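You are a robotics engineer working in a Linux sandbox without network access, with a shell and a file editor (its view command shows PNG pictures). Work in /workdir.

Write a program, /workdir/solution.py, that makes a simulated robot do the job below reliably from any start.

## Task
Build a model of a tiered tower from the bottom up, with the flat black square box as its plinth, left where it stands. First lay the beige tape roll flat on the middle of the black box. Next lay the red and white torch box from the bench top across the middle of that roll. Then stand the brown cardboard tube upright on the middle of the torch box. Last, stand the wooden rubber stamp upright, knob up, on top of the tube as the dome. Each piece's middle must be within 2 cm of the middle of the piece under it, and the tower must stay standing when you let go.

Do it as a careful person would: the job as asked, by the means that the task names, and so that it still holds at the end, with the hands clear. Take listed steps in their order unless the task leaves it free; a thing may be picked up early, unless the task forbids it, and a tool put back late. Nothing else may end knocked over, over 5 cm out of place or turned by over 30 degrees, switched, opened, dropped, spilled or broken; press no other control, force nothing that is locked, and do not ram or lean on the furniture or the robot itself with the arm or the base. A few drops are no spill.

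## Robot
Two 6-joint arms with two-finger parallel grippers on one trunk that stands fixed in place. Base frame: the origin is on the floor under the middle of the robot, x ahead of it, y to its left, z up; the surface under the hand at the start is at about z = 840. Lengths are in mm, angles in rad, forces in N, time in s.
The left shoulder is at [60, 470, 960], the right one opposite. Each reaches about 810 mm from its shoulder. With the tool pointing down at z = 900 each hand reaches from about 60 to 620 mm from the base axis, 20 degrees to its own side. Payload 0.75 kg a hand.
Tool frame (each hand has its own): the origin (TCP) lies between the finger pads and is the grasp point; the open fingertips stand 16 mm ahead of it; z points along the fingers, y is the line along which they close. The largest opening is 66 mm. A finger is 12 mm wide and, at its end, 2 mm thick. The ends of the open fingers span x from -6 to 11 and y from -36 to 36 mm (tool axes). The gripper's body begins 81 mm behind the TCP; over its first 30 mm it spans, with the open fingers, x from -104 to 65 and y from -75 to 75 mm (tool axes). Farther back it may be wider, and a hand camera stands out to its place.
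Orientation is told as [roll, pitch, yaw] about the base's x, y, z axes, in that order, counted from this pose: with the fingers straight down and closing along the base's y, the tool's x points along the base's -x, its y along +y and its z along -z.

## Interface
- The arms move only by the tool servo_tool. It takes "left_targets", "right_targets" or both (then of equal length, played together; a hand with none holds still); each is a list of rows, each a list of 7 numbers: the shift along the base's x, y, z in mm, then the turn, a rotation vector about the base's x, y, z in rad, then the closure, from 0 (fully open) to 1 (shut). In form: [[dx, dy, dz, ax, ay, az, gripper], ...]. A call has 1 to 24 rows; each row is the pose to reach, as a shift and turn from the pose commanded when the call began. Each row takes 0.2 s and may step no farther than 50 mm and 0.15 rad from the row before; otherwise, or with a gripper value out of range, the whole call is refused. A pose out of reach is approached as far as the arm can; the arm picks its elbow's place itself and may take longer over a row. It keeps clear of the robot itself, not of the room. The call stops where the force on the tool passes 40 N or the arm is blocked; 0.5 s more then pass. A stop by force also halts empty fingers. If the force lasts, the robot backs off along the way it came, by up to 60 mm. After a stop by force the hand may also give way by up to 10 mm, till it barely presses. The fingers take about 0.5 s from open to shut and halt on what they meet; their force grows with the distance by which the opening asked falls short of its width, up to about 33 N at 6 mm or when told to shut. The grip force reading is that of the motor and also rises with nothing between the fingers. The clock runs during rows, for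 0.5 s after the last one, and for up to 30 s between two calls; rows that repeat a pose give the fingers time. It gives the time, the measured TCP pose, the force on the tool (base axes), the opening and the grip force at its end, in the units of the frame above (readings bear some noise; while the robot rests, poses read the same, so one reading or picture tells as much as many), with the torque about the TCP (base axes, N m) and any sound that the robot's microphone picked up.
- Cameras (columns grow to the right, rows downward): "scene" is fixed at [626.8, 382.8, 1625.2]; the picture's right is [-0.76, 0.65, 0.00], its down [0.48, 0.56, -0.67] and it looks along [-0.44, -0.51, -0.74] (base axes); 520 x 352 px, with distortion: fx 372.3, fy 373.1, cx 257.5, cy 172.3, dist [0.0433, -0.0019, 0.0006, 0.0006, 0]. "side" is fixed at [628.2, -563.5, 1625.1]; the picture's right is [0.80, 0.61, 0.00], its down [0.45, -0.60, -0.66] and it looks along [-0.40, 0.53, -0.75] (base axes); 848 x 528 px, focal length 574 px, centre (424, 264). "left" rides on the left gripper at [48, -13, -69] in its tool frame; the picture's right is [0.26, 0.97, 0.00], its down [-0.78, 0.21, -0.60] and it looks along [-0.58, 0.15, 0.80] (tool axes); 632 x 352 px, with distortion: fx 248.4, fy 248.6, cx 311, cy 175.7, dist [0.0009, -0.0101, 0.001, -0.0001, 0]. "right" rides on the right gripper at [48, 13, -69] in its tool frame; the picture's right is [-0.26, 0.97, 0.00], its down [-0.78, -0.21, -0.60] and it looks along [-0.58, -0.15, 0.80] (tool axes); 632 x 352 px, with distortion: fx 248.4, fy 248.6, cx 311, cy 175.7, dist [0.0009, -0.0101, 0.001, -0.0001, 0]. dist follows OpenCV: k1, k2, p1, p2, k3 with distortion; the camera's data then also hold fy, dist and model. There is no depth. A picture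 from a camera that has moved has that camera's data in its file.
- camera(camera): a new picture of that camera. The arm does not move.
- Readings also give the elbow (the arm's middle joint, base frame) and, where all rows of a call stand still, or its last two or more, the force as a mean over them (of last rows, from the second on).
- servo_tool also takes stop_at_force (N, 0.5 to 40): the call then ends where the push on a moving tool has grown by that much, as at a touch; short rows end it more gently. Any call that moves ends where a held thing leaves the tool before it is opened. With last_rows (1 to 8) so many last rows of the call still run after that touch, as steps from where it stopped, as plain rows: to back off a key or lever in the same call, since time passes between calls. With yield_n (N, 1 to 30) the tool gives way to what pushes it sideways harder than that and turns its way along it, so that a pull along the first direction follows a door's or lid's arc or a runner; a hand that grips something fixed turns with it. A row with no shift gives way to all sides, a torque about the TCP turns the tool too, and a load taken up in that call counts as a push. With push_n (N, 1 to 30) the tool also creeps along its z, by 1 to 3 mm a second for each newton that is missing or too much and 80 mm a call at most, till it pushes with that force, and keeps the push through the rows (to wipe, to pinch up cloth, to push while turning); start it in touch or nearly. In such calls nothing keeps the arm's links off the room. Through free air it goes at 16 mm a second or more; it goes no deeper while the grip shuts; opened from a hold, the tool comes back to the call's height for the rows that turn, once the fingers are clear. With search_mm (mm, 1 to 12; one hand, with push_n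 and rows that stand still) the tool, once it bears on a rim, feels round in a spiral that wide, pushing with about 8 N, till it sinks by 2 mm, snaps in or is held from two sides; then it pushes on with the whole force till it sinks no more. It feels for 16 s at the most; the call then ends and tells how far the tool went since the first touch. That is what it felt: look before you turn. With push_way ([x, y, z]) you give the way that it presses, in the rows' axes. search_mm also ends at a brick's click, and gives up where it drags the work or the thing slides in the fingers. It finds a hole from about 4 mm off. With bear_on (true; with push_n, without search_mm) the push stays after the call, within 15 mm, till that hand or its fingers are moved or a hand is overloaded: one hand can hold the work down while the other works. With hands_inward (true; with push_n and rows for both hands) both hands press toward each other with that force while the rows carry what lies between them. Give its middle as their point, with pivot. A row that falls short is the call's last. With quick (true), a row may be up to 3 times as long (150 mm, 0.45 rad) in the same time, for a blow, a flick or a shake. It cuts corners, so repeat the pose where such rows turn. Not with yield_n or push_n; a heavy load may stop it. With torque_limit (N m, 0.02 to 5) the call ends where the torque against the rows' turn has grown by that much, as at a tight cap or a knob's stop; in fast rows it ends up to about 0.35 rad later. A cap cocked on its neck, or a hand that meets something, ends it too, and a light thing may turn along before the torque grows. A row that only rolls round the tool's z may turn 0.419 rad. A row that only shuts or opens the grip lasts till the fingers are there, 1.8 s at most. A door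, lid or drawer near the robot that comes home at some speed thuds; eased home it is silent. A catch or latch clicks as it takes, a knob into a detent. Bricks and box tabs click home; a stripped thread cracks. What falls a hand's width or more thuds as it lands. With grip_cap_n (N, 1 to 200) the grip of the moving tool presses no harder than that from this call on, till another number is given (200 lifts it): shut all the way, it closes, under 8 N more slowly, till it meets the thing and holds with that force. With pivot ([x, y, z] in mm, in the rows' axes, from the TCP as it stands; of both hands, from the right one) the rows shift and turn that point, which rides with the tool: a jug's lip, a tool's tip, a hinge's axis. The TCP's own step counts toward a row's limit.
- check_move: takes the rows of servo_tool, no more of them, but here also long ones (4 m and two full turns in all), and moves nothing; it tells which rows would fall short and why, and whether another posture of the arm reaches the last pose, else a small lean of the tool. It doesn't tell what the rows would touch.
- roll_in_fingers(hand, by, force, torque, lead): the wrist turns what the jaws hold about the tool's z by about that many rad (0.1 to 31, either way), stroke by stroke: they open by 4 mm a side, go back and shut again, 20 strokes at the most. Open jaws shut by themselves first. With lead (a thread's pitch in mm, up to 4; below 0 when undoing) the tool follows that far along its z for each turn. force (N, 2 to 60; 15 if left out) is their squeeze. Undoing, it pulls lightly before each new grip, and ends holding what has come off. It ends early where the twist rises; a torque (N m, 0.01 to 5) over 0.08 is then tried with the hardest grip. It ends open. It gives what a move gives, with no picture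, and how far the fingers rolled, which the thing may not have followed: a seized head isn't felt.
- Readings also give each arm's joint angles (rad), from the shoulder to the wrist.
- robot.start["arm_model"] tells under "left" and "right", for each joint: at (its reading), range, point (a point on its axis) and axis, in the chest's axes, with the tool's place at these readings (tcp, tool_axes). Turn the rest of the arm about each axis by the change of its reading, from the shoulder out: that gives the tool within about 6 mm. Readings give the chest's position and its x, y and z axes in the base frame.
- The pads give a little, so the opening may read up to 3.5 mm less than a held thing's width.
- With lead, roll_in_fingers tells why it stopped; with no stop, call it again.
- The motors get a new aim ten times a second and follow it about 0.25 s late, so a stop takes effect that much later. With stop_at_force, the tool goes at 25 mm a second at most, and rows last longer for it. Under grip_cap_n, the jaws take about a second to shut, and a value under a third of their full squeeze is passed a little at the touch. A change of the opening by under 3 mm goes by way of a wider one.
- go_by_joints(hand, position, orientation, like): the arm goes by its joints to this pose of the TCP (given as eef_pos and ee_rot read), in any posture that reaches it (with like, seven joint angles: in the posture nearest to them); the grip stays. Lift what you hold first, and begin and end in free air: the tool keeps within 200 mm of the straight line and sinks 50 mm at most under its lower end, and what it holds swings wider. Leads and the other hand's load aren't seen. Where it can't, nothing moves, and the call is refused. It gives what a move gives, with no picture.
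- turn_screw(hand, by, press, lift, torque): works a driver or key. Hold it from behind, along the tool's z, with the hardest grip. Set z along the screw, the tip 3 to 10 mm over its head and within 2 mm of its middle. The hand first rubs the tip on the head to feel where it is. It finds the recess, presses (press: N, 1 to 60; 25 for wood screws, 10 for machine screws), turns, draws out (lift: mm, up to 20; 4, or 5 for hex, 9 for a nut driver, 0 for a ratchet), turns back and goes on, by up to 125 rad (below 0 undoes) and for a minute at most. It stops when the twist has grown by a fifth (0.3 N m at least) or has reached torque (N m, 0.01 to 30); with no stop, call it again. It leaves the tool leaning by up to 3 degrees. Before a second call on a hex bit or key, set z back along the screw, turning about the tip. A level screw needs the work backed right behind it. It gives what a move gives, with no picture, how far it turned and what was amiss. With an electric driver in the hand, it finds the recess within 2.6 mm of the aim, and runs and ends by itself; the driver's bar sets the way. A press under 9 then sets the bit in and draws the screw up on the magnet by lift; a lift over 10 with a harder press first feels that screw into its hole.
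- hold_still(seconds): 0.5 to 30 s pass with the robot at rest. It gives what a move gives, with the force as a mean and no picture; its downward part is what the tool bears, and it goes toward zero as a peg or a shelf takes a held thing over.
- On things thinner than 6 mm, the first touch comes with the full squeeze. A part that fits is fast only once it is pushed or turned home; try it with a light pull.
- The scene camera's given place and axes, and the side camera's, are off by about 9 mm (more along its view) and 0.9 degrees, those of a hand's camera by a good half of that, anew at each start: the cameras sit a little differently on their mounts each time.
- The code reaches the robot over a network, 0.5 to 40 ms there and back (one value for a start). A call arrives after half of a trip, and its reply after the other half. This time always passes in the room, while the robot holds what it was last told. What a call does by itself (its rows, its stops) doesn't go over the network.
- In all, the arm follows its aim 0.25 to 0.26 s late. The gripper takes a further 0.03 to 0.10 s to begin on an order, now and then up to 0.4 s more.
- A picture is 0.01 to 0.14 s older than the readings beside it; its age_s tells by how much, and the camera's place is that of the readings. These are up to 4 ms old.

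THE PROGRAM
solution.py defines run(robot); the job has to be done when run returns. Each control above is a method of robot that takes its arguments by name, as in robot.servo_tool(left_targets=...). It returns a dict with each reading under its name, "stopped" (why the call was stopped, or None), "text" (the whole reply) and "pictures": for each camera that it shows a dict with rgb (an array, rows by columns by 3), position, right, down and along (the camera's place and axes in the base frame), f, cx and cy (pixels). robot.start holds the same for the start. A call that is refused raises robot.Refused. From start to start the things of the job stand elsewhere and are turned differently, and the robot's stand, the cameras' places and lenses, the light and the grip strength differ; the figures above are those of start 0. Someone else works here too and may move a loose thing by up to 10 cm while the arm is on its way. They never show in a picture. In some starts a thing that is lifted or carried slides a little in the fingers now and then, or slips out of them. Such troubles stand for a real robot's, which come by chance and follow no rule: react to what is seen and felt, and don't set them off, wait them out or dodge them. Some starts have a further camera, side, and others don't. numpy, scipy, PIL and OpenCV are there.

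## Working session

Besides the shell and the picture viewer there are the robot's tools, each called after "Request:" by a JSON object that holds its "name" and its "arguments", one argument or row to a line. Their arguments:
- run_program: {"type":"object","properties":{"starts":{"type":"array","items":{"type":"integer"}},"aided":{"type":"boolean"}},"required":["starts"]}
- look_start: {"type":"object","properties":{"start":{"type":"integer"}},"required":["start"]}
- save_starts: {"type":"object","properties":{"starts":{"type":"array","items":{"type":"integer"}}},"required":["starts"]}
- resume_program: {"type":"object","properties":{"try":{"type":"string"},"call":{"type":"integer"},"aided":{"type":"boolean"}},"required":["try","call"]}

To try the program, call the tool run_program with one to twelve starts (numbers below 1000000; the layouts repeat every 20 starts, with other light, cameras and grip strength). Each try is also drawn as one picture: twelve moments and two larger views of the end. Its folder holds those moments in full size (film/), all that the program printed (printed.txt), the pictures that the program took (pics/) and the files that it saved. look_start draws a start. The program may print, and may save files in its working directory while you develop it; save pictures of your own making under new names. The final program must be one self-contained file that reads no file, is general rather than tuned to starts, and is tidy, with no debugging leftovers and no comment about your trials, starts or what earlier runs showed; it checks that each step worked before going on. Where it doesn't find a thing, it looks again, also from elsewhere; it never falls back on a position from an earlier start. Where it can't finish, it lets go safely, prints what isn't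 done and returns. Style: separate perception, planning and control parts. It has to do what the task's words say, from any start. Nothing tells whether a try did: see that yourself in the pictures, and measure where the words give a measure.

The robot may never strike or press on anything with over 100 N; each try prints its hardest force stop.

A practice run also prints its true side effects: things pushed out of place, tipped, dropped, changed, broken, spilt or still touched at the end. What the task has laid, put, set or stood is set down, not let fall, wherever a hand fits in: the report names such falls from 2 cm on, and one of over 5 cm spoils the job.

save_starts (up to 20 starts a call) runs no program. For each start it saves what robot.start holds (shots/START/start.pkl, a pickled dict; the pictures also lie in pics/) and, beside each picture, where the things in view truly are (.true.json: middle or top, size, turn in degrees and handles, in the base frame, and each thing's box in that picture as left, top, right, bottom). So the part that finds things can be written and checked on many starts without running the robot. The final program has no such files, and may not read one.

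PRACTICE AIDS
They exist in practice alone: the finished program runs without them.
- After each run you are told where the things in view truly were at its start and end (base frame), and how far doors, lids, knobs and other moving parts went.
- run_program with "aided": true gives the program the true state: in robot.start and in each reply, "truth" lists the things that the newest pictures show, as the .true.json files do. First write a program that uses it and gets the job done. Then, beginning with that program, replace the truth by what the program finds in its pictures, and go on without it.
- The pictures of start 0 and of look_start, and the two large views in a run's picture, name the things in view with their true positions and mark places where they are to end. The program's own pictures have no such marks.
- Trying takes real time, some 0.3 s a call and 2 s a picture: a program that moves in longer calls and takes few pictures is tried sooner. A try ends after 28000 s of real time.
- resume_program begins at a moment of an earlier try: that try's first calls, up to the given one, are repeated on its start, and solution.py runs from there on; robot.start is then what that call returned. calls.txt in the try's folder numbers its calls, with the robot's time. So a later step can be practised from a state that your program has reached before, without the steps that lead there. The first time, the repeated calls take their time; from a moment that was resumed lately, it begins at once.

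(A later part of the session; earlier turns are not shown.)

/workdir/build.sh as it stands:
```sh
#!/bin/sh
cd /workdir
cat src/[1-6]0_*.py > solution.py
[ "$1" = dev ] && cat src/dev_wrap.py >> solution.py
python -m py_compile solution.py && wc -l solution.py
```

```bash
cd /workdir && cat src/40_planning.py
```

```text
# ======================================================================================
# Planning
# ======================================================================================

def other_hand(hand):
    return HANDS[1 - HANDS.index(hand)]


def backed(tool, distance):
    """The tool drawn back along its fingers."""
    return shifted(tool, -distance * tool[:3, 2])


def heading_of(tool):
    """Where a tool that closes level leans to."""
    return np.arctan2(-tool[0, 1], tool[1, 1])


@dataclass
class Site:
    """Where a piece is to stand: on another piece, or else on a spot of the bench."""
    support: Piece = None
    spot: np.ndarray = None

    def place(self, belief):
        return self.support.top(belief.pose(self.support)) if self.support else self.spot


@dataclass
class Transfer:
    """A way to move a piece."""
    piece: Piece
    hand: str
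    grip: np.ndarray        # the tool in the piece's frame
    upside_down: bool       # the piece's frame is to be turned over first
    release: np.ndarray     # the tool as it lets go


class Obstacles:
    """What a hand has to keep clear of: the bench, some pieces and the other arm.

    The bench is taken to be cleared only as far as the pieces stand. Beyond may be anything.
    """
    ARM_MARGIN = 25
    CLUTTER_TOP = BENCH_Z + 220

    def __init__(self, belief, hand, pieces, other_postures=None):
        self.belief, self.hand = belief, hand
        self.things = np.vstack([np.zeros((0, 3))] + [apply(belief.pose(piece), piece.skin)
                                                      for piece in pieces])
        self.cleared = 10 + max((belief.middle(piece)[0] for piece in belief.pieces()), default=500)
        other = other_hand(hand)
        if other_postures is None:
            other_postures = [belief.readings[other].joints]
        self.arm = np.vstack([np.zeros((0, 3))] + [
            apply(pose, part.skin) for joints in other_postures
            for part, pose in self._parts(other, joints, FULL_OPENING)])

    def _parts(self, hand, joints, opening):
        tool = self.belief.tool(hand, joints=joints)
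        return [(CAMERA_HOUSING, tool), (LINK, self.belief.arms[hand].links(joints)[1]),
                *[(part, tool @ place) for part, place in hand_parts(opening)]]

    def trespass(self, joints, opening):
        """How far the hand reaches beyond the cleared part of the bench."""
        points = np.vstack([apply(pose, part.vertices)
                            for part, pose in self._parts(self.hand, joints, opening)])
        return np.minimum(points[:, 0] - self.cleared, self.CLUTTER_TOP - points[:, 2]).max(initial=0)

    def clearance(self, joints, opening, load=None, grip=None):
        """The room left round the hand, the forearm and a piece held in that grip."""
        parts = self._parts(self.hand, joints, opening)
        tool = parts[0][1]
        room = min(apply(pose, part.vertices)[:, 2].min() for part, pose in parts) - BENCH_Z
        if load:
            carried = tool @ inv(grip)
            room = min(room, apply(carried, load.skin)[:, 2].min() - BENCH_Z)
        for points, margin in ((self.things, 0), (self.arm, self.ARM_MARGIN)):
            for part, pose in parts:
                local = apply(inv(pose), points)
                room = min(room, part.distance(local).min(initial=np.inf) - margin)
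            if load:
                room = min(room, load.distance(carried, points).min(initial=np.inf) - margin)
        return room


class Planner:
    """Chooses grips, viewpoints and routes from the current belief."""
    APPROACH = 80           # mm that the tool comes and goes along its fingers
    HOVER = 45              # mm over its place at which a piece is first lined up
    ROUTE_ROOM = 40
    LOW, HIGH = 990, 1050   # least height of a hand that looks; HIGH clears any unseen piece

    def __init__(self, perception):
        self.perception = perception

    @property
    def belief(self):
        return self.perception.belief

    def obstacles(self, hand, but=(), other_postures=None):
        pieces = [piece for piece in self.belief.pieces()
                  if piece not in but and self.belief.holder.get(piece) != hand]
        return Obstacles(self.belief, hand, pieces, other_postures)

    def joints(self, hand, tool):
        joints = self.belief.joints_for(hand, tool)
        if joints is None:
            raise Trouble(f"the {hand} hand cannot reach {tool[:3, 3].round()}")
        return joints

    def _strain(self, hand, *tools):
        """How awkward the worst of these poses is: near full stretch or a straight wrist."""
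        arm, worst = self.belief.arms[hand], 0.0
        for tool in tools:
            joints, slack = self.belief.joints_for(hand, tool), arm.slack(tool)
            if joints is None or slack < 10 or joints[arm.WRIST_BEND] < 0.2:
                return np.inf
            worst = max(worst, (max(0, 45 - slack) / 20) ** 2
                        + (max(0, 0.5 - joints[arm.WRIST_BEND]) / 0.2) ** 2
                        + (joints[3] / 1.6) ** 2 + (joints[5] / 2.0) ** 2)
        return worst

    def _crowding(self, obstacles, opening, tools, *load, least=5, ample=30):
        postures = [self.joints(obstacles.hand, tool) for tool in tools]
        room = min(obstacles.clearance(joints, opening, *load) for joints in postures)
        if room < least:
            return np.inf
        return (4 * (max(0, ample - room) / (ample - least)) ** 2
                + max(obstacles.trespass(joints, opening) for joints in postures) / 5)

    @staticmethod
    def _cheapest(options, extra_cost):
        """The (cost, option) that is least once the dearer to reckon extra cost is added."""
        best = np.inf, None
        for cost, option in sorted(options, key=lambda entry: entry[0]):
            if cost >= best[0]:
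                break
            cost += extra_cost(option)
            if cost < best[0]:
                best = cost, option
        return best

    # ---- grips

    def transfer(self, piece, place):
        """The best way to stand the piece with its foot at that place, or None."""
        hold, pose = piece.hold, self.belief.pose(piece)
        ends = {False: pose}
        if piece.reversible and lean_of(pose) > 1:
            ends[True] = piece.upside_down(pose)
        around = {hand: self.obstacles(hand, [piece], []) for hand in HANDS}

        def grip(contact, tilt):
            return frame(facing(0, tilt), contact) @ frame(position=-PAD)

        @functools.cache
        def placing(hand, *way):
            if not self._fits(piece, grip(*way)):
                return np.inf, None
            return self._release(piece, grip(*way), place, around[hand])

        def further_cost(option):
            hand, way, tool, _ = option
            cost = placing(hand, *way)[0]
            if cost == np.inf:
                return cost
            tools = [backed(tool, back) for back in (0, self.APPROACH / 2, self.APPROACH)]
            return cost + self._crowding(around[hand], hold.opening, tools, least=2)

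        options = []
        for contact, tilt, upside_down, step in itertools.product(
                hold.contacts, np.radians(range(-100, 101, 5)), ends, range(hold.headings)):
            spin = frame(turn(UP * 2 * np.pi * step / hold.headings))
            tool = ends[upside_down] @ spin @ grip(contact, tilt)
            if abs(tool[2, 1]) < 0.2 and tool[2, 2] < -0.15:
                cost = hold.contacts[contact] + ((abs(tilt) - hold.tilt) / 0.3) ** 2 + 6 * (tilt < 0)
                options += [(cost + self._pick_cost(hand, tool), (hand, (contact, tilt), tool, upside_down))
                            for hand in HANDS]
        _, best = self._cheapest(options, further_cost)
        if best is None:
            return None
        hand, way, tool, upside_down = best
        return Transfer(piece, hand, inv(ends[upside_down]) @ tool, upside_down, placing(hand, *way)[1])

    def _pick_cost(self, hand, tool):
        """A hand that comes straight from its shoulder keeps off whatever lies beyond the piece."""
        strain = self._strain(hand, tool, backed(tool, self.APPROACH), shifted(tool, UP * self.HOVER))
        outward = self.belief.arms[hand].heading(tool[:3, 3])
        astray = norm(tool[:2, 2]) - tool[:2, 2] @ [np.cos(outward), np.sin(outward)]
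        return strain + 6 * astray

    @staticmethod
    def _fits(piece, grip):
        """Whether the open hand can come to the grip without touching the piece."""
        return all(part.distance(apply(inv(backed(grip, back) @ place), piece.skin)).min() > 3
                   for part, place in hand_parts(piece.hold.opening) + [(CAMERA_HOUSING, np.eye(4))]
                   for back in (0, 15, 30))

    def _release(self, piece, grip, place, obstacles):
        """The (cost, tool pose) at which a piece in that grip is best stood at the place."""
        hand, options = obstacles.hand, []
        outward = self.belief.arms[hand].heading(place) - heading_of(grip)
        for swing in np.radians(range(-180, 180, 12)):
            tool = frame(turn(UP * (outward + swing)), place) @ grip
            options.append((self._strain(hand, tool, shifted(tool, UP * self.HOVER),
                                         backed(tool, self.APPROACH)), tool))
        opening = piece.hold.opening
        return self._cheapest(options, lambda tool: (
            self._crowding(obstacles, opening, [tool, backed(tool, self.APPROACH / 2)])
            + self._crowding(obstacles, opening, [shifted(tool, UP * 20)], piece, grip, ample=15)))

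    def release(self, piece, place):
        """The tool pose that stands a held piece at the place, as it now lies in the fingers."""
        hand = self.belief.holder[piece]
        _, tool = self._release(piece, inv(self.belief.values[piece]), place, self.obstacles(hand))
        if tool is None:
            raise Trouble(f"the {piece.name} cannot be set down in this grip")
        return tool

    def upright(self, piece, place):
        """The nearest tool pose at which a held piece is upright with its foot at the place."""
        return levelled(self.belief.pose(piece), place) @ inv(self.belief.values[piece])

    def in_the_way(self, piece, site):
        """The highest of the later pieces that lies on this one or where it is to go, or None."""
        belief, place = self.belief, site.place(self.belief)
        reach = norm(piece.skin[:, :2], axis=1).max() + 15

        def hinders(other):
            points = apply(belief.pose(other), other.skin)
            return any(((norm(points[:, :2] - over[:2], axis=1) < reach)
                        & (points[:, 2] > over[2] + 4)).any() and points[:, 2].min() > BENCH_Z + 15
                       for over in (place, belief.middle(piece)))

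        return max(filter(hinders, TOWER[TOWER.index(piece) + 1:]), default=None,
                   key=lambda other: belief.middle(other)[2])

    def free_spots(self, piece, homes):
        """Spots of the bench with room for the piece, where pieces have stood or close by."""
        belief, here = self.belief, self.belief.middle(piece)
        reach = norm(piece.skin[:, :2], axis=1).max() + 25
        others = self.obstacles(HANDS[0], [piece]).things[:, :2]
        spots = [home + shift for shift in np.vstack([np.zeros(3), circle(45, 0, 4)])
                 for home in sorted(homes, key=lambda home: norm(home - here))]
        return [spot for spot in spots if norm(others - spot[:2], axis=1).min() > reach
                and (lean_of(belief.pose(piece)) > 1 or norm((spot - here)[:2]) > 40)]

    # ---- viewpoints

    def rest(self, hand):
        """A pose high on the hand's own side."""
        shoulder = self.belief.arms[hand].shoulder
        heading = -np.sign(shoulder[1]) * 0.45
        return frame(facing(heading, 0.25),
                     shoulder + [300 * np.cos(heading), 300 * np.sin(heading), 220])

    def viewpoint(self, hand, target, distance, elevation, lowest, other_postures=None):
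        """The (cost, tool pose) from which the hand's camera has the target in its middle."""
        mount = self.belief.values["camera", hand]
        obstacles = self.obstacles(hand, other_postures=other_postures)
        outward, options = self.belief.arms[hand].heading(target), []
        for swing, rise, stretch in itertools.product(np.radians(range(-45, 46, 15)),
                                                      np.radians(range(-10, 41, 10)),
                                                      (0.85, 1, 1.2, 1.45, 1.8)):
            tilt = np.pi / 2 - np.arccos(mount[2, 2]) - elevation - rise
            rotation = facing(outward + swing, tilt)
            tool = frame(rotation, target - rotation @ apply(mount, UP * distance * stretch))
            if tool[2, 3] >= lowest:
                options.append((self._strain(hand, tool) + (swing / 0.5) ** 2 + (rise / 0.25) ** 2
                                + (np.log(stretch) / 0.2) ** 2, tool))
        return self._cheapest(options, lambda tool: self._crowding(
            obstacles, FULL_OPENING, [tool], least=25, ample=60))

    def viewpoints(self, target, distance, elevation):
        """A (hand, tool pose) for each free hand that can look at the target, the best first."""
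        lowest = self.LOW if self.belief.known >= set(TOWER) else self.HIGH
        views = [(*self.viewpoint(hand, target, distance, elevation, lowest), hand)
                 for hand in HANDS if not self.belief.load(hand)]
        return [(hand, tool) for _, tool, hand in sorted(views, key=lambda view: view[0])
                if tool is not None]

    def search_targets(self, last_place):
        """Points of the bench to look at for a lost piece, the likeliest first."""
        targets = list(corners((380, 600), (-450, -150, 150, 450), [BENCH_Z]))
        if last_place is None:
            return targets
        below = np.r_[last_place[:2], BENCH_Z + 30]
        return [below, *sorted(targets, key=lambda target: norm(target - below))]

    def lookout(self, plan, place):
        """A tool pose from which the other hand sees the place and is out of a transfer's way."""
        watcher, grip = other_hand(plan.hand), self.belief.pose(plan.piece) @ plan.grip
        postures = [self.belief.joints_for(plan.hand, tool) for tool in (
            self.belief.tool(plan.hand), grip, plan.release, shifted(plan.release, UP * self.HOVER))]
        postures = [joints for joints in postures if joints is not None]
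        _, tool = self.viewpoint(watcher, place, 250, 0.45, self.LOW, postures)
        return self.rest(watcher) if tool is None else tool

    # ---- routes

    def line(self, hand, tool):
        """Postures along the straight way to a pose."""
        start = self.belief.tool(hand)
        step = step_between(start, tool)
        count = int(norm(step[:3]) / 15) + 1
        return [self.joints(hand, nudged(start, step * (i + 1) / count)) for i in range(count)]

    def way_out(self, hand):
        """Poses that take a hand back along its fingers and up, if it is among the pieces."""
        tool, reading = self.belief.tool(hand), self.belief.readings[hand]
        way = []
        if (tool[2, 3] < self.LOW - 15
                or self.obstacles(hand, other_postures=[]).clearance(reading.joints, reading.opening) < 25):
            way.append(tool := backed(tool, self.APPROACH))
        if way and tool[2, 3] < self.HIGH:
            way.append(shifted(tool, UP * (self.HIGH - tool[2, 3])))
        return [tool for tool in way if self.belief.joints_for(hand, tool) is not None]

    def route(self, hand, tool):
        """The postures to pass through on a clear way to a pose."""
        belief, obstacles = self.belief, self.obstacles(hand)
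        piece = belief.load(hand)
        load = (piece, inv(belief.values[piece])) if piece else ()
        start, end = belief.readings[hand].joints, self.joints(hand, tool)
        opening = belief.readings[hand].opening
        ends = [(belief.tool(hand, joints=joints)[:3, 3], obstacles.clearance(joints, opening, *load))
                for joints in (start, end)]

        @functools.cache
        def shortfall(first, last):
            """How much nearer to something a leg comes than it needs to."""
            worst, count = 0.0, int(abs(np.subtract(last, first)).max() / 0.05) + 2
            for joints in np.linspace(first, last, count)[1:]:
                here = belief.tool(hand, joints=joints)[:3, 3]
                wanted = min(self.ROUTE_ROOM,
                             *[room - 4 + 0.25 * norm(here - point) for point, room in ends])
                worst = max(worst, wanted - obstacles.clearance(joints, opening, *load))
            return worst

        options = []
        for first, middle, last in itertools.product(self._aloft(hand, belief.tool(hand)),
                                                     ([], [self.joints(hand, self.rest(hand))]),
                                                     self._aloft(hand, tool)):
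            postures = np.array([start, *first, *middle, *last, end])
            length = norm(np.diff(postures, axis=0) * [1, 1, 1, 0.3, 0.3, 0.2], axis=1).sum()
            options.append((length + 0.1 * len(postures), postures))
        cost, postures = self._cheapest(options, lambda way: max(
            shortfall(tuple(first), tuple(last)) for first, last in zip(way, way[1:])) / 2)
        if cost > 18:
            raise Trouble(f"there is no clear way for the {hand} hand")
        return list(postures[1:])

    def _aloft(self, hand, tool):
        """Ways to go higher than a pose: none, and postures above it and nearer to the shoulder."""
        inward = unit((self.belief.arms[hand].shoulder - tool[:3, 3]) * [1, 1, 0])
        postures = [self.belief.joints_for(hand, shifted(tool, rise * (UP + draw * inward)))
                    for rise, draw in ((50, 0), (110, 0), (70, 1), (170, 0.4), (260, 0.4))]
        return [[]] + [[joints] for joints in postures if joints is not None]
```

```bash
cd /workdir && cat src/50_control.py src/60_job.py
```

```text
# ======================================================================================
# Control
# ======================================================================================

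class Control:
    """Moves the arms to postures and works the fingers.

    Friction lets each joint stand anywhere within some play of its aim. A joint that is to
    turn back has that play taken up first, so that the tool keeps to its way.
    """
    PLAY = np.array([2, 23, 6, 3, 4, 4]) / 1000
    PLAY_TAKEN = 0.85
    NOT_WORTH_A_REVERSAL = np.array([0.7, 1.5, 1.5, 3, 3, 4]) / 1000
    ROWS_A_CALL = 24
    BRISK, CAREFUL, GENTLE = 30, 12, 3      # mm a row

    def __init__(self, robot, perception):
        self.robot, self.perception = robot, perception
        self.aim = {hand: self.reading(hand).joints for hand in HANDS}
        self.closure = {hand: self._closure(round(self.reading(hand).opening)) for hand in HANDS}

    def reading(self, hand):
        return self.perception.belief.readings[hand]

    def _read(self, reply):
        belief = self.perception.belief
        belief.read({hand: Reading.of(reply, hand, belief.arms[hand]) for hand in HANDS})

    def _send(self, hand, rows, **options):
        try:
            reply = self.robot.servo_tool(**{hand + "_targets": np.round(rows, 5).tolist()}, **options)
        except self.robot.Refused as refusal:
            raise Trouble(f"a move of the {hand} hand was refused: {refusal}") from None
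        self._read(reply)
        if reply["stopped"]:
            self.aim[hand] = self.reading(hand).joints
            raise Trouble(f"the {hand} hand was stopped: {reply['stopped']}")

    def pause(self, seconds=0.5):
        self._read(self.robot.hold_still(seconds=seconds))

    def picture(self, camera):
        return Picture(camera, self.robot.camera(camera=camera)["pictures"][camera])

    def move(self, hand, postures, pace):
        """Goes through the postures in one smooth stroke."""
        arm, start = self.perception.belief.arms[hand], self.reading(hand).joints
        play = np.clip(self.aim[hand] - start, -self.PLAY, self.PLAY)
        path = np.array([start, *postures])
        held_back = ((abs(path - start).max(0) < self.NOT_WORTH_A_REVERSAL)
                     & ((path[-1] - start) * play <= 0))
        path[:, held_back] = start[held_back]
        path, aims = self._paced(arm, path, pace), [start + play]
        for here, there in itertools.pairwise(path):
            ahead = np.sign(there - here) * self.PLAY
            slack = np.where(ahead != 0, ahead - play, 0)
            play = play + self.PLAY_TAKEN * slack
            if len(aims) == 1 and abs(slack).max() > 0.005:
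                aims.append(here + play)
            aims.append(there + play)
        poses = self._in_rows([arm.pose(aim) for aim in aims])
        for first in range(0, len(poses) - 1, self.ROWS_A_CALL):
            self._send(hand, [[*step_between(poses[first], pose), self.closure[hand]]
                              for pose in poses[first + 1:first + 1 + self.ROWS_A_CALL]])
        arrived, last_way = self.reading(hand).joints, np.sign(path[-1] - path[-2])
        followed = (arrived - start) * last_way > 0.003
        self.aim[hand] = np.where(followed, arrived + last_way * self.PLAY, aims[-1])

    @staticmethod
    def _paced(arm, path, pace):
        """One posture a row, at up to that pace, starting and ending slowly."""
        steps = np.array([step_between(arm.pose(a), arm.pose(b)) for a, b in zip(path, path[1:])])
        lengths = np.maximum(norm(steps[:, :3], axis=1), 300 * abs(np.diff(path, axis=0)).max(1))
        marks = np.r_[0, np.cumsum(lengths + 1e-6)]
        speeds = np.ones(int(marks[-1] / pace) + 2)
        speeds[[0, -1]] = 0.5
        places = marks[-1] * np.r_[0, np.cumsum(speeds)] / speeds.sum()
        return np.transpose([np.interp(places, marks, joint) for joint in path.T])

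    @staticmethod
    def _in_rows(poses):
        """The poses, with more put in wherever a step would be too long for a row."""
        rows = poses[:1]
        for start, end in zip(poses, poses[1:]):
            step = step_between(start, end)
            count = int(max(norm(step[:3]) / 48, norm(step[3:]) / 0.14)) + 1
            rows += [nudged(start, step * (i + 1) / count) for i in range(count)]
        return rows

    @staticmethod
    def _closure(opening):
        return float(np.clip(1 - opening / FULL_OPENING, 0, 1))

    def fingers(self, hand, *openings, **options):
        """Aims the fingers at each of these openings in turn."""
        closures = [self._closure(opening) for opening in openings]
        if closures != [self.closure[hand]]:
            self.closure[hand] = closures[-1]
            self._send(hand, [[0] * 6 + [closure] for closure in closures], **options)


class Skills:
    """Looking, taking and setting down. Each step is checked; one that fails raises Trouble."""
    MOVED = 15              # mm that a piece may be from where its grip was planned
    LINED_UP = 5.0          # mm that a held piece may be beside its place
    PRESS = 1.5             # mm that a piece is lowered beyond its support
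    # The stages of an approach: mm short of the grip, and the leeway along the tool's axes
    STAGES = ((50, (8, 3, 15)), (22, (8, 3, 15)), (0, (3.5, 3, 4.5)))
    # How far a piece may shift and turn: in the fingers, along the tool's axes, and when let go
    WHEN_LIFTED = (2.5, 2.5, 2.5, 0.03, 0.03, 0.04)
    WHEN_CARRIED = (3, 0.7, 4, 0.02, 0.05, 0.02)
    WHEN_LOWERED = (1, 0.3, 1.5, 0.008, 0.02, 0.008)
    WHEN_LET_GO = (3, 3, 1, 0.01, 0.01, 0.05)

    def __init__(self, control, perception, planner, fixed_cameras):
        self.control, self.perception, self.planner = control, perception, planner
        self.fixed_cameras = fixed_cameras
        self.taken_from = {}        # the pose of each held piece before it was lifted

    @property
    def belief(self):
        return self.perception.belief

    # ---- moving

    def travel(self, hand, tool):
        for posture in self.planner.route(hand, tool):
            self.control.move(hand, [posture], Control.BRISK)

    def glide(self, hand, tool):
        far = norm(tool[:3, 3] - self.belief.tool(hand)[:3, 3]) > 15
        self.control.move(hand, self.planner.line(hand, tool),
                          Control.CAREFUL if far else Control.GENTLE)

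    def park(self, *hands):
        for hand in hands:
            if norm(self.belief.tool(hand)[:3, 3] - self.planner.rest(hand)[:3, 3]) > 30:
                self.travel(hand, self.planner.rest(hand))

    def make_safe(self):
        """After any trouble: gets both hands empty, open and out from among the pieces."""
        self.control.pause()
        for hand in HANDS:
            piece = self.belief.load(hand)
            if piece and self._holds(hand):
                self._put_back(piece)
            elif piece:
                self.perception.lose(piece)
            for tool in self.planner.way_out(hand):
                self.glide(hand, tool)
            self.control.fingers(hand, FULL_OPENING)

    # ---- looking

    def look(self, *cameras):
        """Gives the pieces that are confirmed to be where they are then believed to be."""
        self.control.pause()
        return self.perception.absorb([self.control.picture(camera) for camera in cameras])

    def inspect(self, piece):
        """Looks at a piece from near by, from two places if need be; else it counts as lost."""
        for distance, elevation in ((270, 0.75), (330, 0.35)):
            for hand, tool in self.planner.viewpoints(self.belief.middle(piece), distance, elevation)[:1]:
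                self.travel(hand, tool)
                if piece in self.look(hand, *self.fixed_cameras):
                    return
            self.park(*HANDS)
        self.perception.lose(piece, refuted=True)
        raise Trouble(f"the {piece.name} is not where it was")

    def search(self, piece):
        """Looks from ever more places till the piece is found."""
        self.park(*HANDS)
        self.look(*self.fixed_cameras, *HANDS)
        for target in self.planner.search_targets(self.perception.last_places.get(piece)):
            if piece in self.belief.known:
                return
            for hand, tool in self.planner.viewpoints(target, 330, 0.9)[:1]:
                self.park(other_hand(hand))
                self.travel(hand, tool)
                self.look(hand, *self.fixed_cameras)
        if piece not in self.belief.known:
            raise Impasse(f"the {piece.name} cannot be found")

    # ---- taking

    def take(self, plan, site):
        """Posts the other hand to watch the site, then grips and lifts the piece."""
        hand, piece, watcher = plan.hand, plan.piece, other_hand(plan.hand)
        planned_at = self.belief.middle(piece)

        def look_for_grip():
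            if piece not in self.look(hand):
                self.perception.suspect.add(piece)
                raise Trouble(f"the {piece.name} is not seen where it should be")
            if norm(self.belief.middle(piece) - planned_at) > self.MOVED:
                raise Trouble(f"the {piece.name} has moved")
            return self.belief.pose(piece) @ plan.grip

        if plan.upside_down:
            self.belief.put(piece, piece.upside_down(self.belief.pose(piece)), self.WHEN_LET_GO)
        self.travel(watcher, self.planner.lookout(plan, site.place(self.belief)))
        self.look(watcher)
        if site.support in self.perception.suspect:
            raise Trouble(f"the {site.support.name} is not seen where it should be")
        _, viewpoint = self.planner.viewpoint(hand, planned_at, 270, 0.75, Planner.LOW)
        if viewpoint is not None:
            self.travel(hand, viewpoint)
            self.look(hand)
        self.travel(hand, backed(self.belief.pose(piece) @ plan.grip, Planner.APPROACH))
        self.control.fingers(hand, piece.hold.opening)
        grip = look_for_grip()
        for back, leeway in self.STAGES:
            for _ in range(3):
                self.glide(hand, backed(grip, back))
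                grip = look_for_grip()
                error = apply(inv(backed(grip, back)), self.belief.tool(hand)[:3, 3])
                misfit = (abs(error) / leeway).max()
                if misfit < 1:
                    break
            if misfit > 2:
                raise Trouble(f"the fingers could not be lined up with the {piece.name}")
        self._grip(hand, piece)
        self.glide(hand, shifted(self.belief.tool(hand), UP * 35))
        self._watch(piece, self.WHEN_LIFTED, hand)
        slide = apply(inv(self.belief.values[piece]), PAD) - apply(plan.grip, PAD)
        if norm(slide) > piece.hold.slide:
            raise Trouble(f"the {piece.name} has slid in the fingers")

    def _grip(self, hand, piece):
        width = piece.hold.width
        self.control.fingers(hand, width + 5, width - 2, 0, grip_cap_n=piece.hold.force)
        if not -8 < self.control.reading(hand).opening - width < 5:
            self.control.fingers(hand, piece.hold.opening)
            self.perception.suspect.add(piece)
            raise Trouble(f"the fingers did not close on the {piece.name}")
        self.taken_from[piece] = self.belief.pose(piece)
        self.belief.hand_over(piece, hand)

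    def _holds(self, hand):
        return self.control.reading(hand).opening > 0.4 * self.belief.load(hand).hold.width

    def _watch(self, piece, spread, *cameras):
        """Looks how a held piece now lies in the fingers. Gives the confirmed pieces."""
        self.belief.doubt(piece, spread)
        confirmed = self.look(*cameras)
        if not self._holds(self.belief.holder[piece]):
            raise Trouble(f"the {piece.name} has slipped out")
        return confirmed

    # ---- setting down

    def stand(self, piece, site):
        """Lowers a held piece upright on to the site, steered by both hands' cameras."""
        hand, pushes = self.belief.holder[piece], 0
        for step in range(14):
            place, tool, pose = site.place(self.belief), self.belief.tool(hand), self.belief.pose(piece)
            aside, gap, spread = pose[:2, 3] - place[:2], pose[2, 3] - place[2], self.WHEN_LOWERED
            amiss = norm(aside) > self.LINED_UP + 2 * (gap < 3) or lean_of(pose) > 0.05
            if step == 0 or norm(aside) > 25:
                self.travel(hand, shifted(self.planner.release(piece, place), UP * Planner.HOVER))
                spread = self.WHEN_CARRIED
            elif amiss and gap < 3:
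                self.glide(hand, shifted(tool, UP * 12))
                pushes = 0
            elif amiss or gap > 20:
                self.glide(hand, self.planner.upright(piece, place + UP * np.clip(gap - 4, 8, 14)))
            elif gap > 1 + 1.5 * pushes:
                self.glide(hand, shifted(tool, np.r_[-aside * (gap > 5), -gap - self.PRESS]))
                pushes += 1
            else:
                self._let_go(piece, levelled(pose, np.r_[pose[:2, 3], place[2]]))
                return
            confirmed = self._watch(piece, spread, other_hand(hand), hand)
            if piece not in confirmed or site.support in self.perception.suspect:
                raise Trouble(f"the {piece.name} cannot be seen over its place")
        raise Trouble(f"the {piece.name} could not be lined up")

    def _put_back(self, piece):
        """Returns a held piece to where it was taken from."""
        def tool_at(height):
            return shifted(self.taken_from[piece] @ inv(self.belief.values[piece]), UP * height)

        hand = self.belief.holder[piece]
        if norm(tool_at(0)[:2, 3] - self.belief.tool(hand)[:2, 3]) > 20:
            self.travel(hand, tool_at(Planner.HOVER))
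        self._watch(piece, self.WHEN_CARRIED, hand)
        with contextlib.suppress(Trouble):      # a stop on the way down means that it has landed
            if self.belief.tool(hand)[2, 3] > tool_at(20)[2, 3]:
                self.glide(hand, tool_at(12))
                self._watch(piece, self.WHEN_LOWERED, hand)
            self.glide(hand, tool_at(-self.PRESS))
        self._let_go(piece, self.belief.pose(piece))

    def _let_go(self, piece, pose):
        hand = self.belief.holder[piece]
        width = self.control.reading(hand).opening
        self.belief.put(piece, pose, self.WHEN_LET_GO)
        self.perception.suspect.add(piece)
        self.control.fingers(hand, width - 1, width + 4, width + 10, piece.hold.opening)
        self.glide(hand, backed(self.belief.tool(hand), Planner.APPROACH))
        self.control.fingers(hand, FULL_OPENING)
        self.look(other_hand(hand), hand)


# ======================================================================================
# The job
# ======================================================================================

class Job:
    """Takes stock, moves the next piece, and goes on until the tower is seen to stand."""
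    MOST_STEPS = 26
    # mm that a piece may be off the middle of the one under it: the topmost, and a lower one
    CENTRED, CENTRED_ENOUGH = 12, 17

    def __init__(self, robot):
        start = robot.start
        chest = frame_of_axes(start["chest axes"], start["chest position"])
        arms = {hand: Kinematics(start["arm_model"][hand], chest) for hand in HANDS}
        readings = {hand: Reading.of(start, hand, arms[hand]) for hand in HANDS}
        pictures = {camera: Picture(camera, data) for camera, data in start["pictures"].items()}
        self.fixed_cameras = sorted(set(pictures) - set(HANDS))
        self.perception = Perception(arms, readings, pictures)
        self.planner = Planner(self.perception)
        self.skills = Skills(Control(robot, self.perception), self.perception, self.planner,
                             self.fixed_cameras)
        self.homes = {}         # the spot of the bench where each piece first stood
        for camera in [*self.fixed_cameras, *HANDS]:
            self.perception.absorb([pictures[camera]], toppled=False)

    @property
    def belief(self):
        return self.perception.belief

    def run(self):
        troubled = False
        for _ in range(self.MOST_STEPS):
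            try:
                if troubled:
                    self.skills.make_safe()
                troubled = False
                if self.step():
                    print("Done: the tower stands.")
                    return
            except Trouble as trouble:
                print(f"Taking stock: {trouble}.")
                troubled = True
            except Impasse as impasse:
                print(f"Cannot go on: {impasse}.")
                break
        self.give_up()

    def step(self):
        """Does the next thing that is needed. True once the tower is seen to stand."""
        self.take_stock()
        piece = self.first_amiss()
        if piece is None:
            return self.stands_alone()
        site = Site(TOWER[TOWER.index(piece) - 1])
        hindrance = self.planner.in_the_way(piece, site)
        if hindrance or not self.carry(piece, site):
            self.set_aside(hindrance or piece)
        return False

    def take_stock(self):
        for piece in TOWER:
            if piece not in self.belief.known:
                self.skills.search(piece)
        for piece in reversed(TOWER):
            if piece in self.perception.suspect:
                self.skills.inspect(piece)
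        for piece in TOWER[1:]:
            pose = self.belief.pose(piece)
            if lean_of(pose) < 0.1 and pose[2, 3] < BENCH_Z + 10:
                self.homes.setdefault(piece, np.r_[pose[:2, 3], BENCH_Z])

    def first_amiss(self):
        for support, piece, upper in zip(TOWER, TOWER[1:], [*TOWER[2:], None]):
            bears = self.belief.stands_on(upper, piece, self.CENTRED_ENOUGH)
            if not self.belief.stands_on(piece, support, self.CENTRED_ENOUGH if bears else self.CENTRED):
                return piece
        return None

    def carry(self, piece, site):
        """Moves the piece to the site; False if there is no grip for that."""
        plan = self.planner.transfer(piece, site.place(self.belief))
        if plan is not None:
            self.skills.take(plan, site)
            self.skills.stand(piece, site)
        return plan is not None

    def set_aside(self, piece):
        spots = self.planner.free_spots(piece, self.homes.values())
        if not any(self.carry(piece, Site(spot=spot)) for spot in spots[:6]):
            raise Impasse(f"there is no way to take the {piece.name}")

    def stands_alone(self):
        """Takes the hands away, the nearer one first, and looks whether the tower still stands."""
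        top = self.belief.middle(STAMP)
        for hand in sorted(HANDS, key=lambda hand: norm(self.belief.tool(hand)[:3, 3] - top)):
            self.skills.park(hand)
            self.skills.look(*self.fixed_cameras, *HANDS)
        return not self.perception.suspect and self.first_amiss() is None

    def give_up(self):
        for clear_away in (self.skills.make_safe, lambda: self.skills.park(*HANDS)):
            with contextlib.suppress(Trouble):
                clear_away()
        for support, piece in itertools.pairwise(TOWER):
            if not self.belief.stands_on(piece, support, self.CENTRED_ENOUGH):
                print(f"Not done: the {piece.name} is not on the middle of the {support.name}.")


def run(robot):
    Job(robot).run()
```

```bash
cd /workdir && sed -n 296,398p src/30_perception.py; cat src/dev_wrap.py; cat dev_plan.py dev_lib.py dev_slide.py
```

```text
        change = np.eye(len(self.covariance))
        keys = self._arm_keys(hand or self.holder[piece]) + [piece]
        change[self.slots[piece]] = self._derivative(anew, keys)
        self.covariance = change @ self.covariance @ change.T
        self.values[piece] = anew(self.values)
        if hand:
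            self.holder[piece] = hand
        else:
            del self.holder[piece]


class View:
    """What a picture should show, by the belief."""

    def __init__(self, belief, picture, values=None):
        self.belief, self.picture = belief, picture
        self.camera = belief.camera(picture.camera, values)
        self.eye = self.camera[:3, 3]
        self.poses = {body: belief.pose(body, values) for body in [*belief.pieces(), *HANDS]}
        self.screens = [(piece, solid, inv(self.poses[piece]), -0.2)
                        for piece in belief.pieces() for solid in piece.solids]
        for hand, reading in belief.readings.items():
            own = hand == picture.camera
            for part, place in hand_parts(reading.opening)[:4 if own else None]:
                self.screens.append((hand, part, inv(self.poses[hand] @ place), 1.2 if own else 3))
            for link in [] if own else belief.arms[hand].links(reading.joints):
                self.screens.append((hand, LINK, inv(link), 3))

    def visible(self, points, body, inside=False):
        """Which points on (or inside) a body nothing hides."""
        seen = self.picture.shows(*self.picture.project(self.camera, points))
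        for owner, solid, into, margin in self.screens:
            if owner == body and (inside or body in HANDS) or not seen.any():
                continue
            seen[seen] = ~solid.hides(apply(into, self.eye), apply(into, points[seen]),
                                      -0.8 if owner == body else margin)
        return seen

    def outline(self, body, gap, pose=None):
        """Points about gap px apart on the edges of a piece or of the fingers, with tangents."""
        pose = self.poses[body] if pose is None else pose
        eye = apply(inv(pose), self.eye)
        if body in HANDS:
            half = np.array([0, self.belief.readings[body].opening / 2, 0])
            edges = [along_line((start + half) * [1, side, 1], (end + half) * [1, side, 1], 2)
                     for start, end in np.array(FINGER_EDGES) for side in (-1, 1)]
        else:
            spacing = gap * max(70, norm(eye - UP * body.height / 2)) / self.picture.focal[0]
            edges = [solid.outline(eye, spacing) for solid in body.solids]
        points, tangents = stacked(edges)
        return apply(pose, points), tangents @ pose[:3, :3].T

    def count(self, body):
        """How many of its edge points are in sight."""
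        return self.visible(self.outline(body, 4)[0], body).sum()

    def normals(self, points, tangents):
        """The pixels of edge points, the edges' normals there and the depths."""
        pixels, depth = self.picture.project(self.camera, points)
        along = unit(self.picture.project(self.camera, points + 0.05 * tangents)[0] - pixels)
        return pixels, along[..., ::-1] * [-1, 1], depth

    def edges(self, bodies, motions, gap):
        """All visible edge points: body number, pixel, normal, depth, motion with the unknowns."""
        rows = []
        for number, body in enumerate(bodies):
            points, tangents = self.outline(body, gap)
            seen = self.visible(points, body)
            points, tangents = points[seen], tangents[seen]
            pixels, normals, depth = self.normals(points, tangents)
            shift = np.stack([self.picture.project(self.camera, points + 0.01 * axis)[0] - pixels
                              for axis in np.eye(3)], -1) / 0.01
            twist = np.concatenate([shift, np.cross(points[:, None], shift)], -1)
            rows.append((np.full(len(points), number), pixels, normals, depth,
                         twist @ motions[number]))
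        return [np.concatenate(column) for column in zip(*rows)]

    def colour_match(self, piece):
        """The share of the piece that is in sight, and how well the colours there suit it."""
        points = apply(self.poses[piece], piece.body)
        seen = self.visible(points, piece, inside=True)
        if seen.sum() < 3 or self.picture.bench_colour is None:
            return seen.mean(), 0.5
        pixels, _ = self.picture.project(self.camera, points[seen])
        return seen.mean(), self.picture.likeness(piece)[self.picture.index(pixels)].mean()


class Match:
    """The belief that best lays the outlines of some bodies on the edges in a picture."""
    FEWEST_POINTS = 20

    def __init__(self, belief, picture, bodies, first_step=None):
        self.belief, self.picture, self.bodies = belief, picture, bodies
        self.motions = [belief.motion(body, picture.camera) for body in bodies]
        spread, axes = np.linalg.eigh(belief.covariance)
        self.root = axes * np.sqrt(np.maximum(spread, 0))
        self.support = dict.fromkeys(bodies, 0.0)      # share of its outline found
        self.count = dict.fromkeys(bodies, 0)
        self.information = np.eye(len(self.root))
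        self.guess = (self._search() if first_step is None
                      else np.linalg.lstsq(self.root, first_step, 1e-8)[0])
        for spread in (2.2, 1.5, 1.0, 0.8, 0.8):
            self._refine(spread)


# ---------------------------------------------------------------- development logging
import pickle, time, traceback
np.set_printoptions(precision=1, suppress=True, linewidth=200)
_TN = {'flat dark box': PLINTH, 'beige tape roll': ROLL, 'torch box': TORCH, 'empty label core': TUBE, 'rubber stamp': STAMP}
_S = dict(t=0, truth=None, n=0, log=[], calls=0)


class _Spy:
    def __init__(s, robot):
        s.r, s.start, s.Refused = robot, robot.start, robot.Refused
        _S['log'].append(('start', None, {k: v for k, v in robot.start.items() if k != 'pictures'}))

    def __getattr__(s, name):
        def call(**kw):
            r = getattr(s.r, name)(**kw)
            _S['calls'] += 1
            _S['t'] = r.get('t', _S['t'])
            if r.get('truth'): _S['truth'] = r['truth']
            _S['log'].append((name, kw, {k: v for k, v in r.items() if k != 'pictures'}))
            _S['last'] = r if 't' in r else _S.get('last')
            return r
        return call


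_LOG = open('log.txt', 'w')
_print = print


def _say(*a): _print(f"[{_S['t']:6.1f} #{_S['calls']}]", *a, file=_LOG, flush=True)


def print(*a):
    _say('!!', *a); _print(f"[{_S['t']:.0f}]", *a)


def _overlay(belief, pic, name):
    im = np.ascontiguousarray(pic.rgb[:, :, ::-1].astype(np.uint8)); v = View(belief, pic)
    for b in belief.pieces() + ([pic.camera] if pic.camera in HANDS else []):
        X, t = v.outline(b, 4); s = v.visible(X, b)
        if not s.any(): continue
        u, n, d = v.normals(X[s], t[s]); w = pic.nearest_edges(u, n, np.hypot(.8, np.minimum(.35 * pic.focal[0] / d, 1.5)))[1]
        for q, ww in zip(u, w):
            x, y = np.rint(q).astype(int); im[max(y - 1, 0):y + 1, max(x - 1, 0):x + 1] = (0, 255, 0) if ww > .5 else (0, 0, 255)
    cv2.putText(im, name, (5, 20), 0, .6, (0, 255, 255), 2)
    cv2.imwrite(f'ov_{name}.jpg', im, [cv2.IMWRITE_JPEG_QUALITY, 92])


def _wrap(cls, name, after=None, before=None):
    f = getattr(cls, name)
    def g(self, *a, **k):
        b = before(self, *a, **k) if before else None
        r = f(self, *a, **k)
        if after: after(self, r, b, *a, **k)
        return r
    setattr(cls, name, g)


def _absorbed(per, r, before, pic):
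    b = per.belief; _S['n'] += 1; name = f"{_S['n']:03d}_{pic.camera}"
    confirmed, missed = r
    pickle.dump((before, pic.camera, pic.rgb.astype(np.uint8), pic.focal, pic.centre, pic.distortion, pic.pose, per.bench_colours, _S['truth']), open(f'st_{name}.pkl', 'wb'))
    _overlay(b, pic, name)
    tr = {_TN[t['name']]: t for t in _S['truth'] or [] if t['name'] in _TN}
    err = {p: p.middle(b.pose(p)) - tr[p]['centre'] for p in b.pieces() if p in tr}
    ref = err.get(PLINTH, 0)
    text = ' '.join(f"{p.name[:4]}{e - (0 if p is PLINTH else ref)}" for p, e in err.items() if p in b.holder or p in b.loose or p in missed or norm(e - ref) > 4)
    for p in b.holder:
        text += f" lean {np.degrees(lean_of(b.pose(p))):.1f}" + (f"/{tr[p]['tilt']}" if p in tr else '') + f" inhand{b.values[p][:3, 3]}"
    _say(name, 'ok:' + ','.join(p.name[:4] for p in TOWER if p in confirmed), 'MISSED:' * bool(missed) + ','.join(p.name[:4] for p in missed), text)


def _snapshot(per, pic):
    b = per.belief; nm = lambda k: k.name if isinstance(k, Piece) else k
    return dict(values={nm(k): v for k, v in b.values.items()}, cov=b.covariance.copy(), known=[p.name for p in b.known], loose=[p.name for p in b.loose],
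                holder={p.name: h for p, h in b.holder.items()}, readings={h: (r.joints, r.opening) for h, r in b.readings.items()})


def _moved(c, r, b, hand, postures, pace):
    arm = c.perception.belief.arms[hand]; q = c.reading(hand).joints
    e = step_between(arm.pose(postures[-1]), arm.pose(q)); d = step_between(arm.pose(b), arm.pose(postures[-1]))
    _say(f"  move {hand} by {d[:3]} err {e[:3]} {np.degrees(norm(e[3:])):.1f}deg dq {((postures[-1] - b) * 1000).round()} eq {((q - postures[-1]) * 1000).round()} F {_S['last'][hand + '_contact_force']} op {c.reading(hand).opening}")


def _planned(pl, r, b, piece, place):
    if r is None: return _say('no plan', piece.name)
    tool = pl.belief.pose(piece) @ r.grip
    _say(f"PLAN {piece.name} {r.hand} tilt {np.degrees(np.arccos(-r.grip[2, 2])):.0f} head {np.degrees(heading_of(tool)):.0f} -> {np.degrees(heading_of(r.release)):.0f} flip {r.upside_down}",
         pl.belief.joints_for(r.hand, tool), pl.belief.joints_for(r.hand, r.release), f"cpu {time.process_time() - b:.1f}")


_wrap(Perception, '_follow', _absorbed, _snapshot)
_wrap(Perception, '_find', lambda per, r, b, pics, piece, *a, **k: _say('FIND', piece.name, [p.camera for p in pics], r, per.belief.pose(piece)[:3, 3] if r else '', f"lean {np.degrees(lean_of(per.belief.pose(piece))):.0f}" if r else ''))
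_wrap(Control, 'move', _moved, lambda c, hand, *a: c.reading(hand).joints)
_wrap(Control, 'fingers', lambda c, r, b, hand, *o, **k: _say('  fingers', hand, np.round(o), '->', c.reading(hand).opening, (_S.get('last') or {}).get(hand + '_grasp_force')))
_wrap(Planner, 'transfer', _planned, lambda *a: time.process_time())
for _n in ('make_safe', 'inspect', 'search', 'take', 'stand', '_put_back', '_let_go'):
    _wrap(Skills, _n, None, lambda sk, *a, _n=_n: _say('==', _n, getattr(getattr(a[0], 'piece', a[0]), 'name', '') if a else ''))
_run = run


def run(robot):
    try:
        _run(_Spy(robot))
    except Exception:
        print(traceback.format_exc())
    _say('END cpu', time.process_time())
    pickle.dump(_S['log'], open('log.pkl', 'wb'))
from dev_lib import *
import os
np.set_printoptions(precision=1)
def perceived(s):
    st=pickle.load(open(f'shots/{s}/start.pkl','rb')); tr=shot_truth(s)
    arms,P,per=setup(st)
    for p,t in tr.items():
        yaw=np.radians(t['yaw']); per.belief.put(p,frame(turn(UP*yaw),(*t['centre'][:2],840)),np.zeros(6))
    return per
for s in map(int,sys.argv[1:]):
    per=perceived(s); pl=Planner(per); b=per.belief
    for sup,p in zip(TOWER,TOWER[1:]):
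        t=time.process_time(); place=sup.top(b.pose(sup)); r=pl.transfer(p,place)
        if r is None: print(s,p.name,'NONE'); b.put(p,frame(position=place),np.zeros(6)); continue
        tool=b.pose(p)@r.grip; ob=pl.obstacles(r.hand,[p],[]); arm=b.arms[r.hand]
        q,q2=b.joints_for(r.hand,tool),b.joints_for(r.hand,r.release)
        post=[q,q2]; w=other_hand(r.hand); c,v=pl.viewpoint(w,place,250,.45,990,post)
        print(s,f"{p.name[:6]} {r.hand:5s} at {apply(r.grip,PAD).round()} tilt {np.degrees(np.arccos(-r.grip[2, 2])):.0f} head {np.degrees(heading_of(tool)):4.0f}({np.degrees(arm.heading(tool[:3,3])):4.0f}) -> {np.degrees(heading_of(r.release)):4.0f}({np.degrees(arm.heading(place)):4.0f})",q[3:],q2[3:],f'slack {arm.slack(tool):.0f} {arm.slack(r.release):.0f} room {ob.clearance(q,p.hold.opening):.0f} {ob.clearance(q2,p.hold.opening):.0f} view {c:.1f} {time.process_time()-t:.1f}s',flush=True)
        b.put(p,r.release@inv(r.grip),np.zeros(6))
import glob,pickle,json,time,sys
for _f in sorted(glob.glob('/workdir/src/[1-6]*.py')): exec(compile(open(_f).read(),_f,'exec'))
from dev_view import mont,pics
np.set_printoptions(precision=2,suppress=True,linewidth=200)
TN={'flat dark box':PLINTH,'beige tape roll':ROLL,'torch box':TORCH,'empty label core':TUBE,'rubber stamp':STAMP}
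def setup(st):
    chest=frame_of_axes(st['chest axes'],st['chest position'])
    arms={h:Kinematics(st['arm_model'][h],chest) for h in HANDS}
    P={c:Picture(c,d) for c,d in st['pictures'].items()}
    return arms,P,Perception(arms,{h:Reading.of(st,h,arms[h]) for h in HANDS},P)
def overlay(belief,pic,sc=1,hands=False):
    im=cv2.resize(pic.rgb[:,:,::-1].astype(np.uint8),None,fx=sc,fy=sc,interpolation=cv2.INTER_CUBIC);v=View(belief,pic)
    for b in belief.pieces()+([pic.camera] if pic.camera in HANDS else []):
        X,t=v.outline(b,4);s=v.visible(X,b)
        if not s.any():continue
        u,n,d=v.normals(X[s],t[s]);w=pic.nearest_edges(u,n,np.hypot(.8,np.minimum(.35*pic.focal[0]/d,1.5)))[1]
        for q,ww in zip(u,w):
            x,y=np.rint((q+.5)*sc-.5).astype(int);im[max(y-1,0):y+1,max(x-1,0):x+1]=(0,255,0) if ww>.5 else (0,0,255)
    if hands:
        g=np.mgrid[4:pic.size[0]-4:4,4:pic.size[1]-4:4].reshape(2,-1).T;X=apply(v.camera,np.c_[(g-pic.centre)/pic.focal,np.ones(len(g))]*1500)
        v.screens=[s for s in v.screens if s[0] in HANDS]
        for x,y in g[~v.visible(X,None)]: im[int(y*sc),int(x*sc)]=(255,255,0)
    return im
def shot_truth(s):
    tr={}
    for f in glob.glob(f'/workdir/shots/{s}/pics/*.true.json'):
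        for t in json.load(open(f))['things']:
            if t['name'] in TN: tr[TN[t['name']]]=t
    return tr
import sys,re,glob,numpy as np
for f in sorted(glob.glob(f'runs/{sys.argv[1]}_start*/log.txt')):
    out=[];cur=None
    for l in open(f):
        m=re.search(r'== take (\w+)',l)
        if m: cur=[m[1][:4]];out.append(cur)
        m=re.search(r'(\d+)_(\w+) ok:.*'+(cur[0] if cur else 'xx')+r'\[(.*?)\].* lean (\S+) inhand\[(.*)\]',l)
        if m:
            e=np.array(m[3].split(),float);h=np.array(m[5].split(),float)
            cur.append((norm:=np.linalg.norm(e),h,m[4]))
    print(f.split('/')[1],' | '.join(f"{c[0]} "+(f"{c[1][1].round()}->{c[-1][1].round()} err "+','.join(f'{x[0]:.0f}' for x in c[1:]) if len(c)>1 else '') for c in out))
```

```bash
cd /workdir && ./build.sh dev && ls runs && ls shots | head -30; df -h . | tail -1
```

```text
2032 solution.py
002_start0
003_start0
003_start1
003_start5
004_start8
005_start10
005_start15
005_start8
006_start0
006_start1
007_start1
007_start5
008_start0
008_start102
008_start103
008_start104
008_start105
008_start106
008_start107
008_start108
008_start109
008_start111
0
1
10
11
12
13
14
15
16
17
18
19
2
3
4
5
6
7
8
9
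/dev/vda        252G  2.9G   79G   4% /
```

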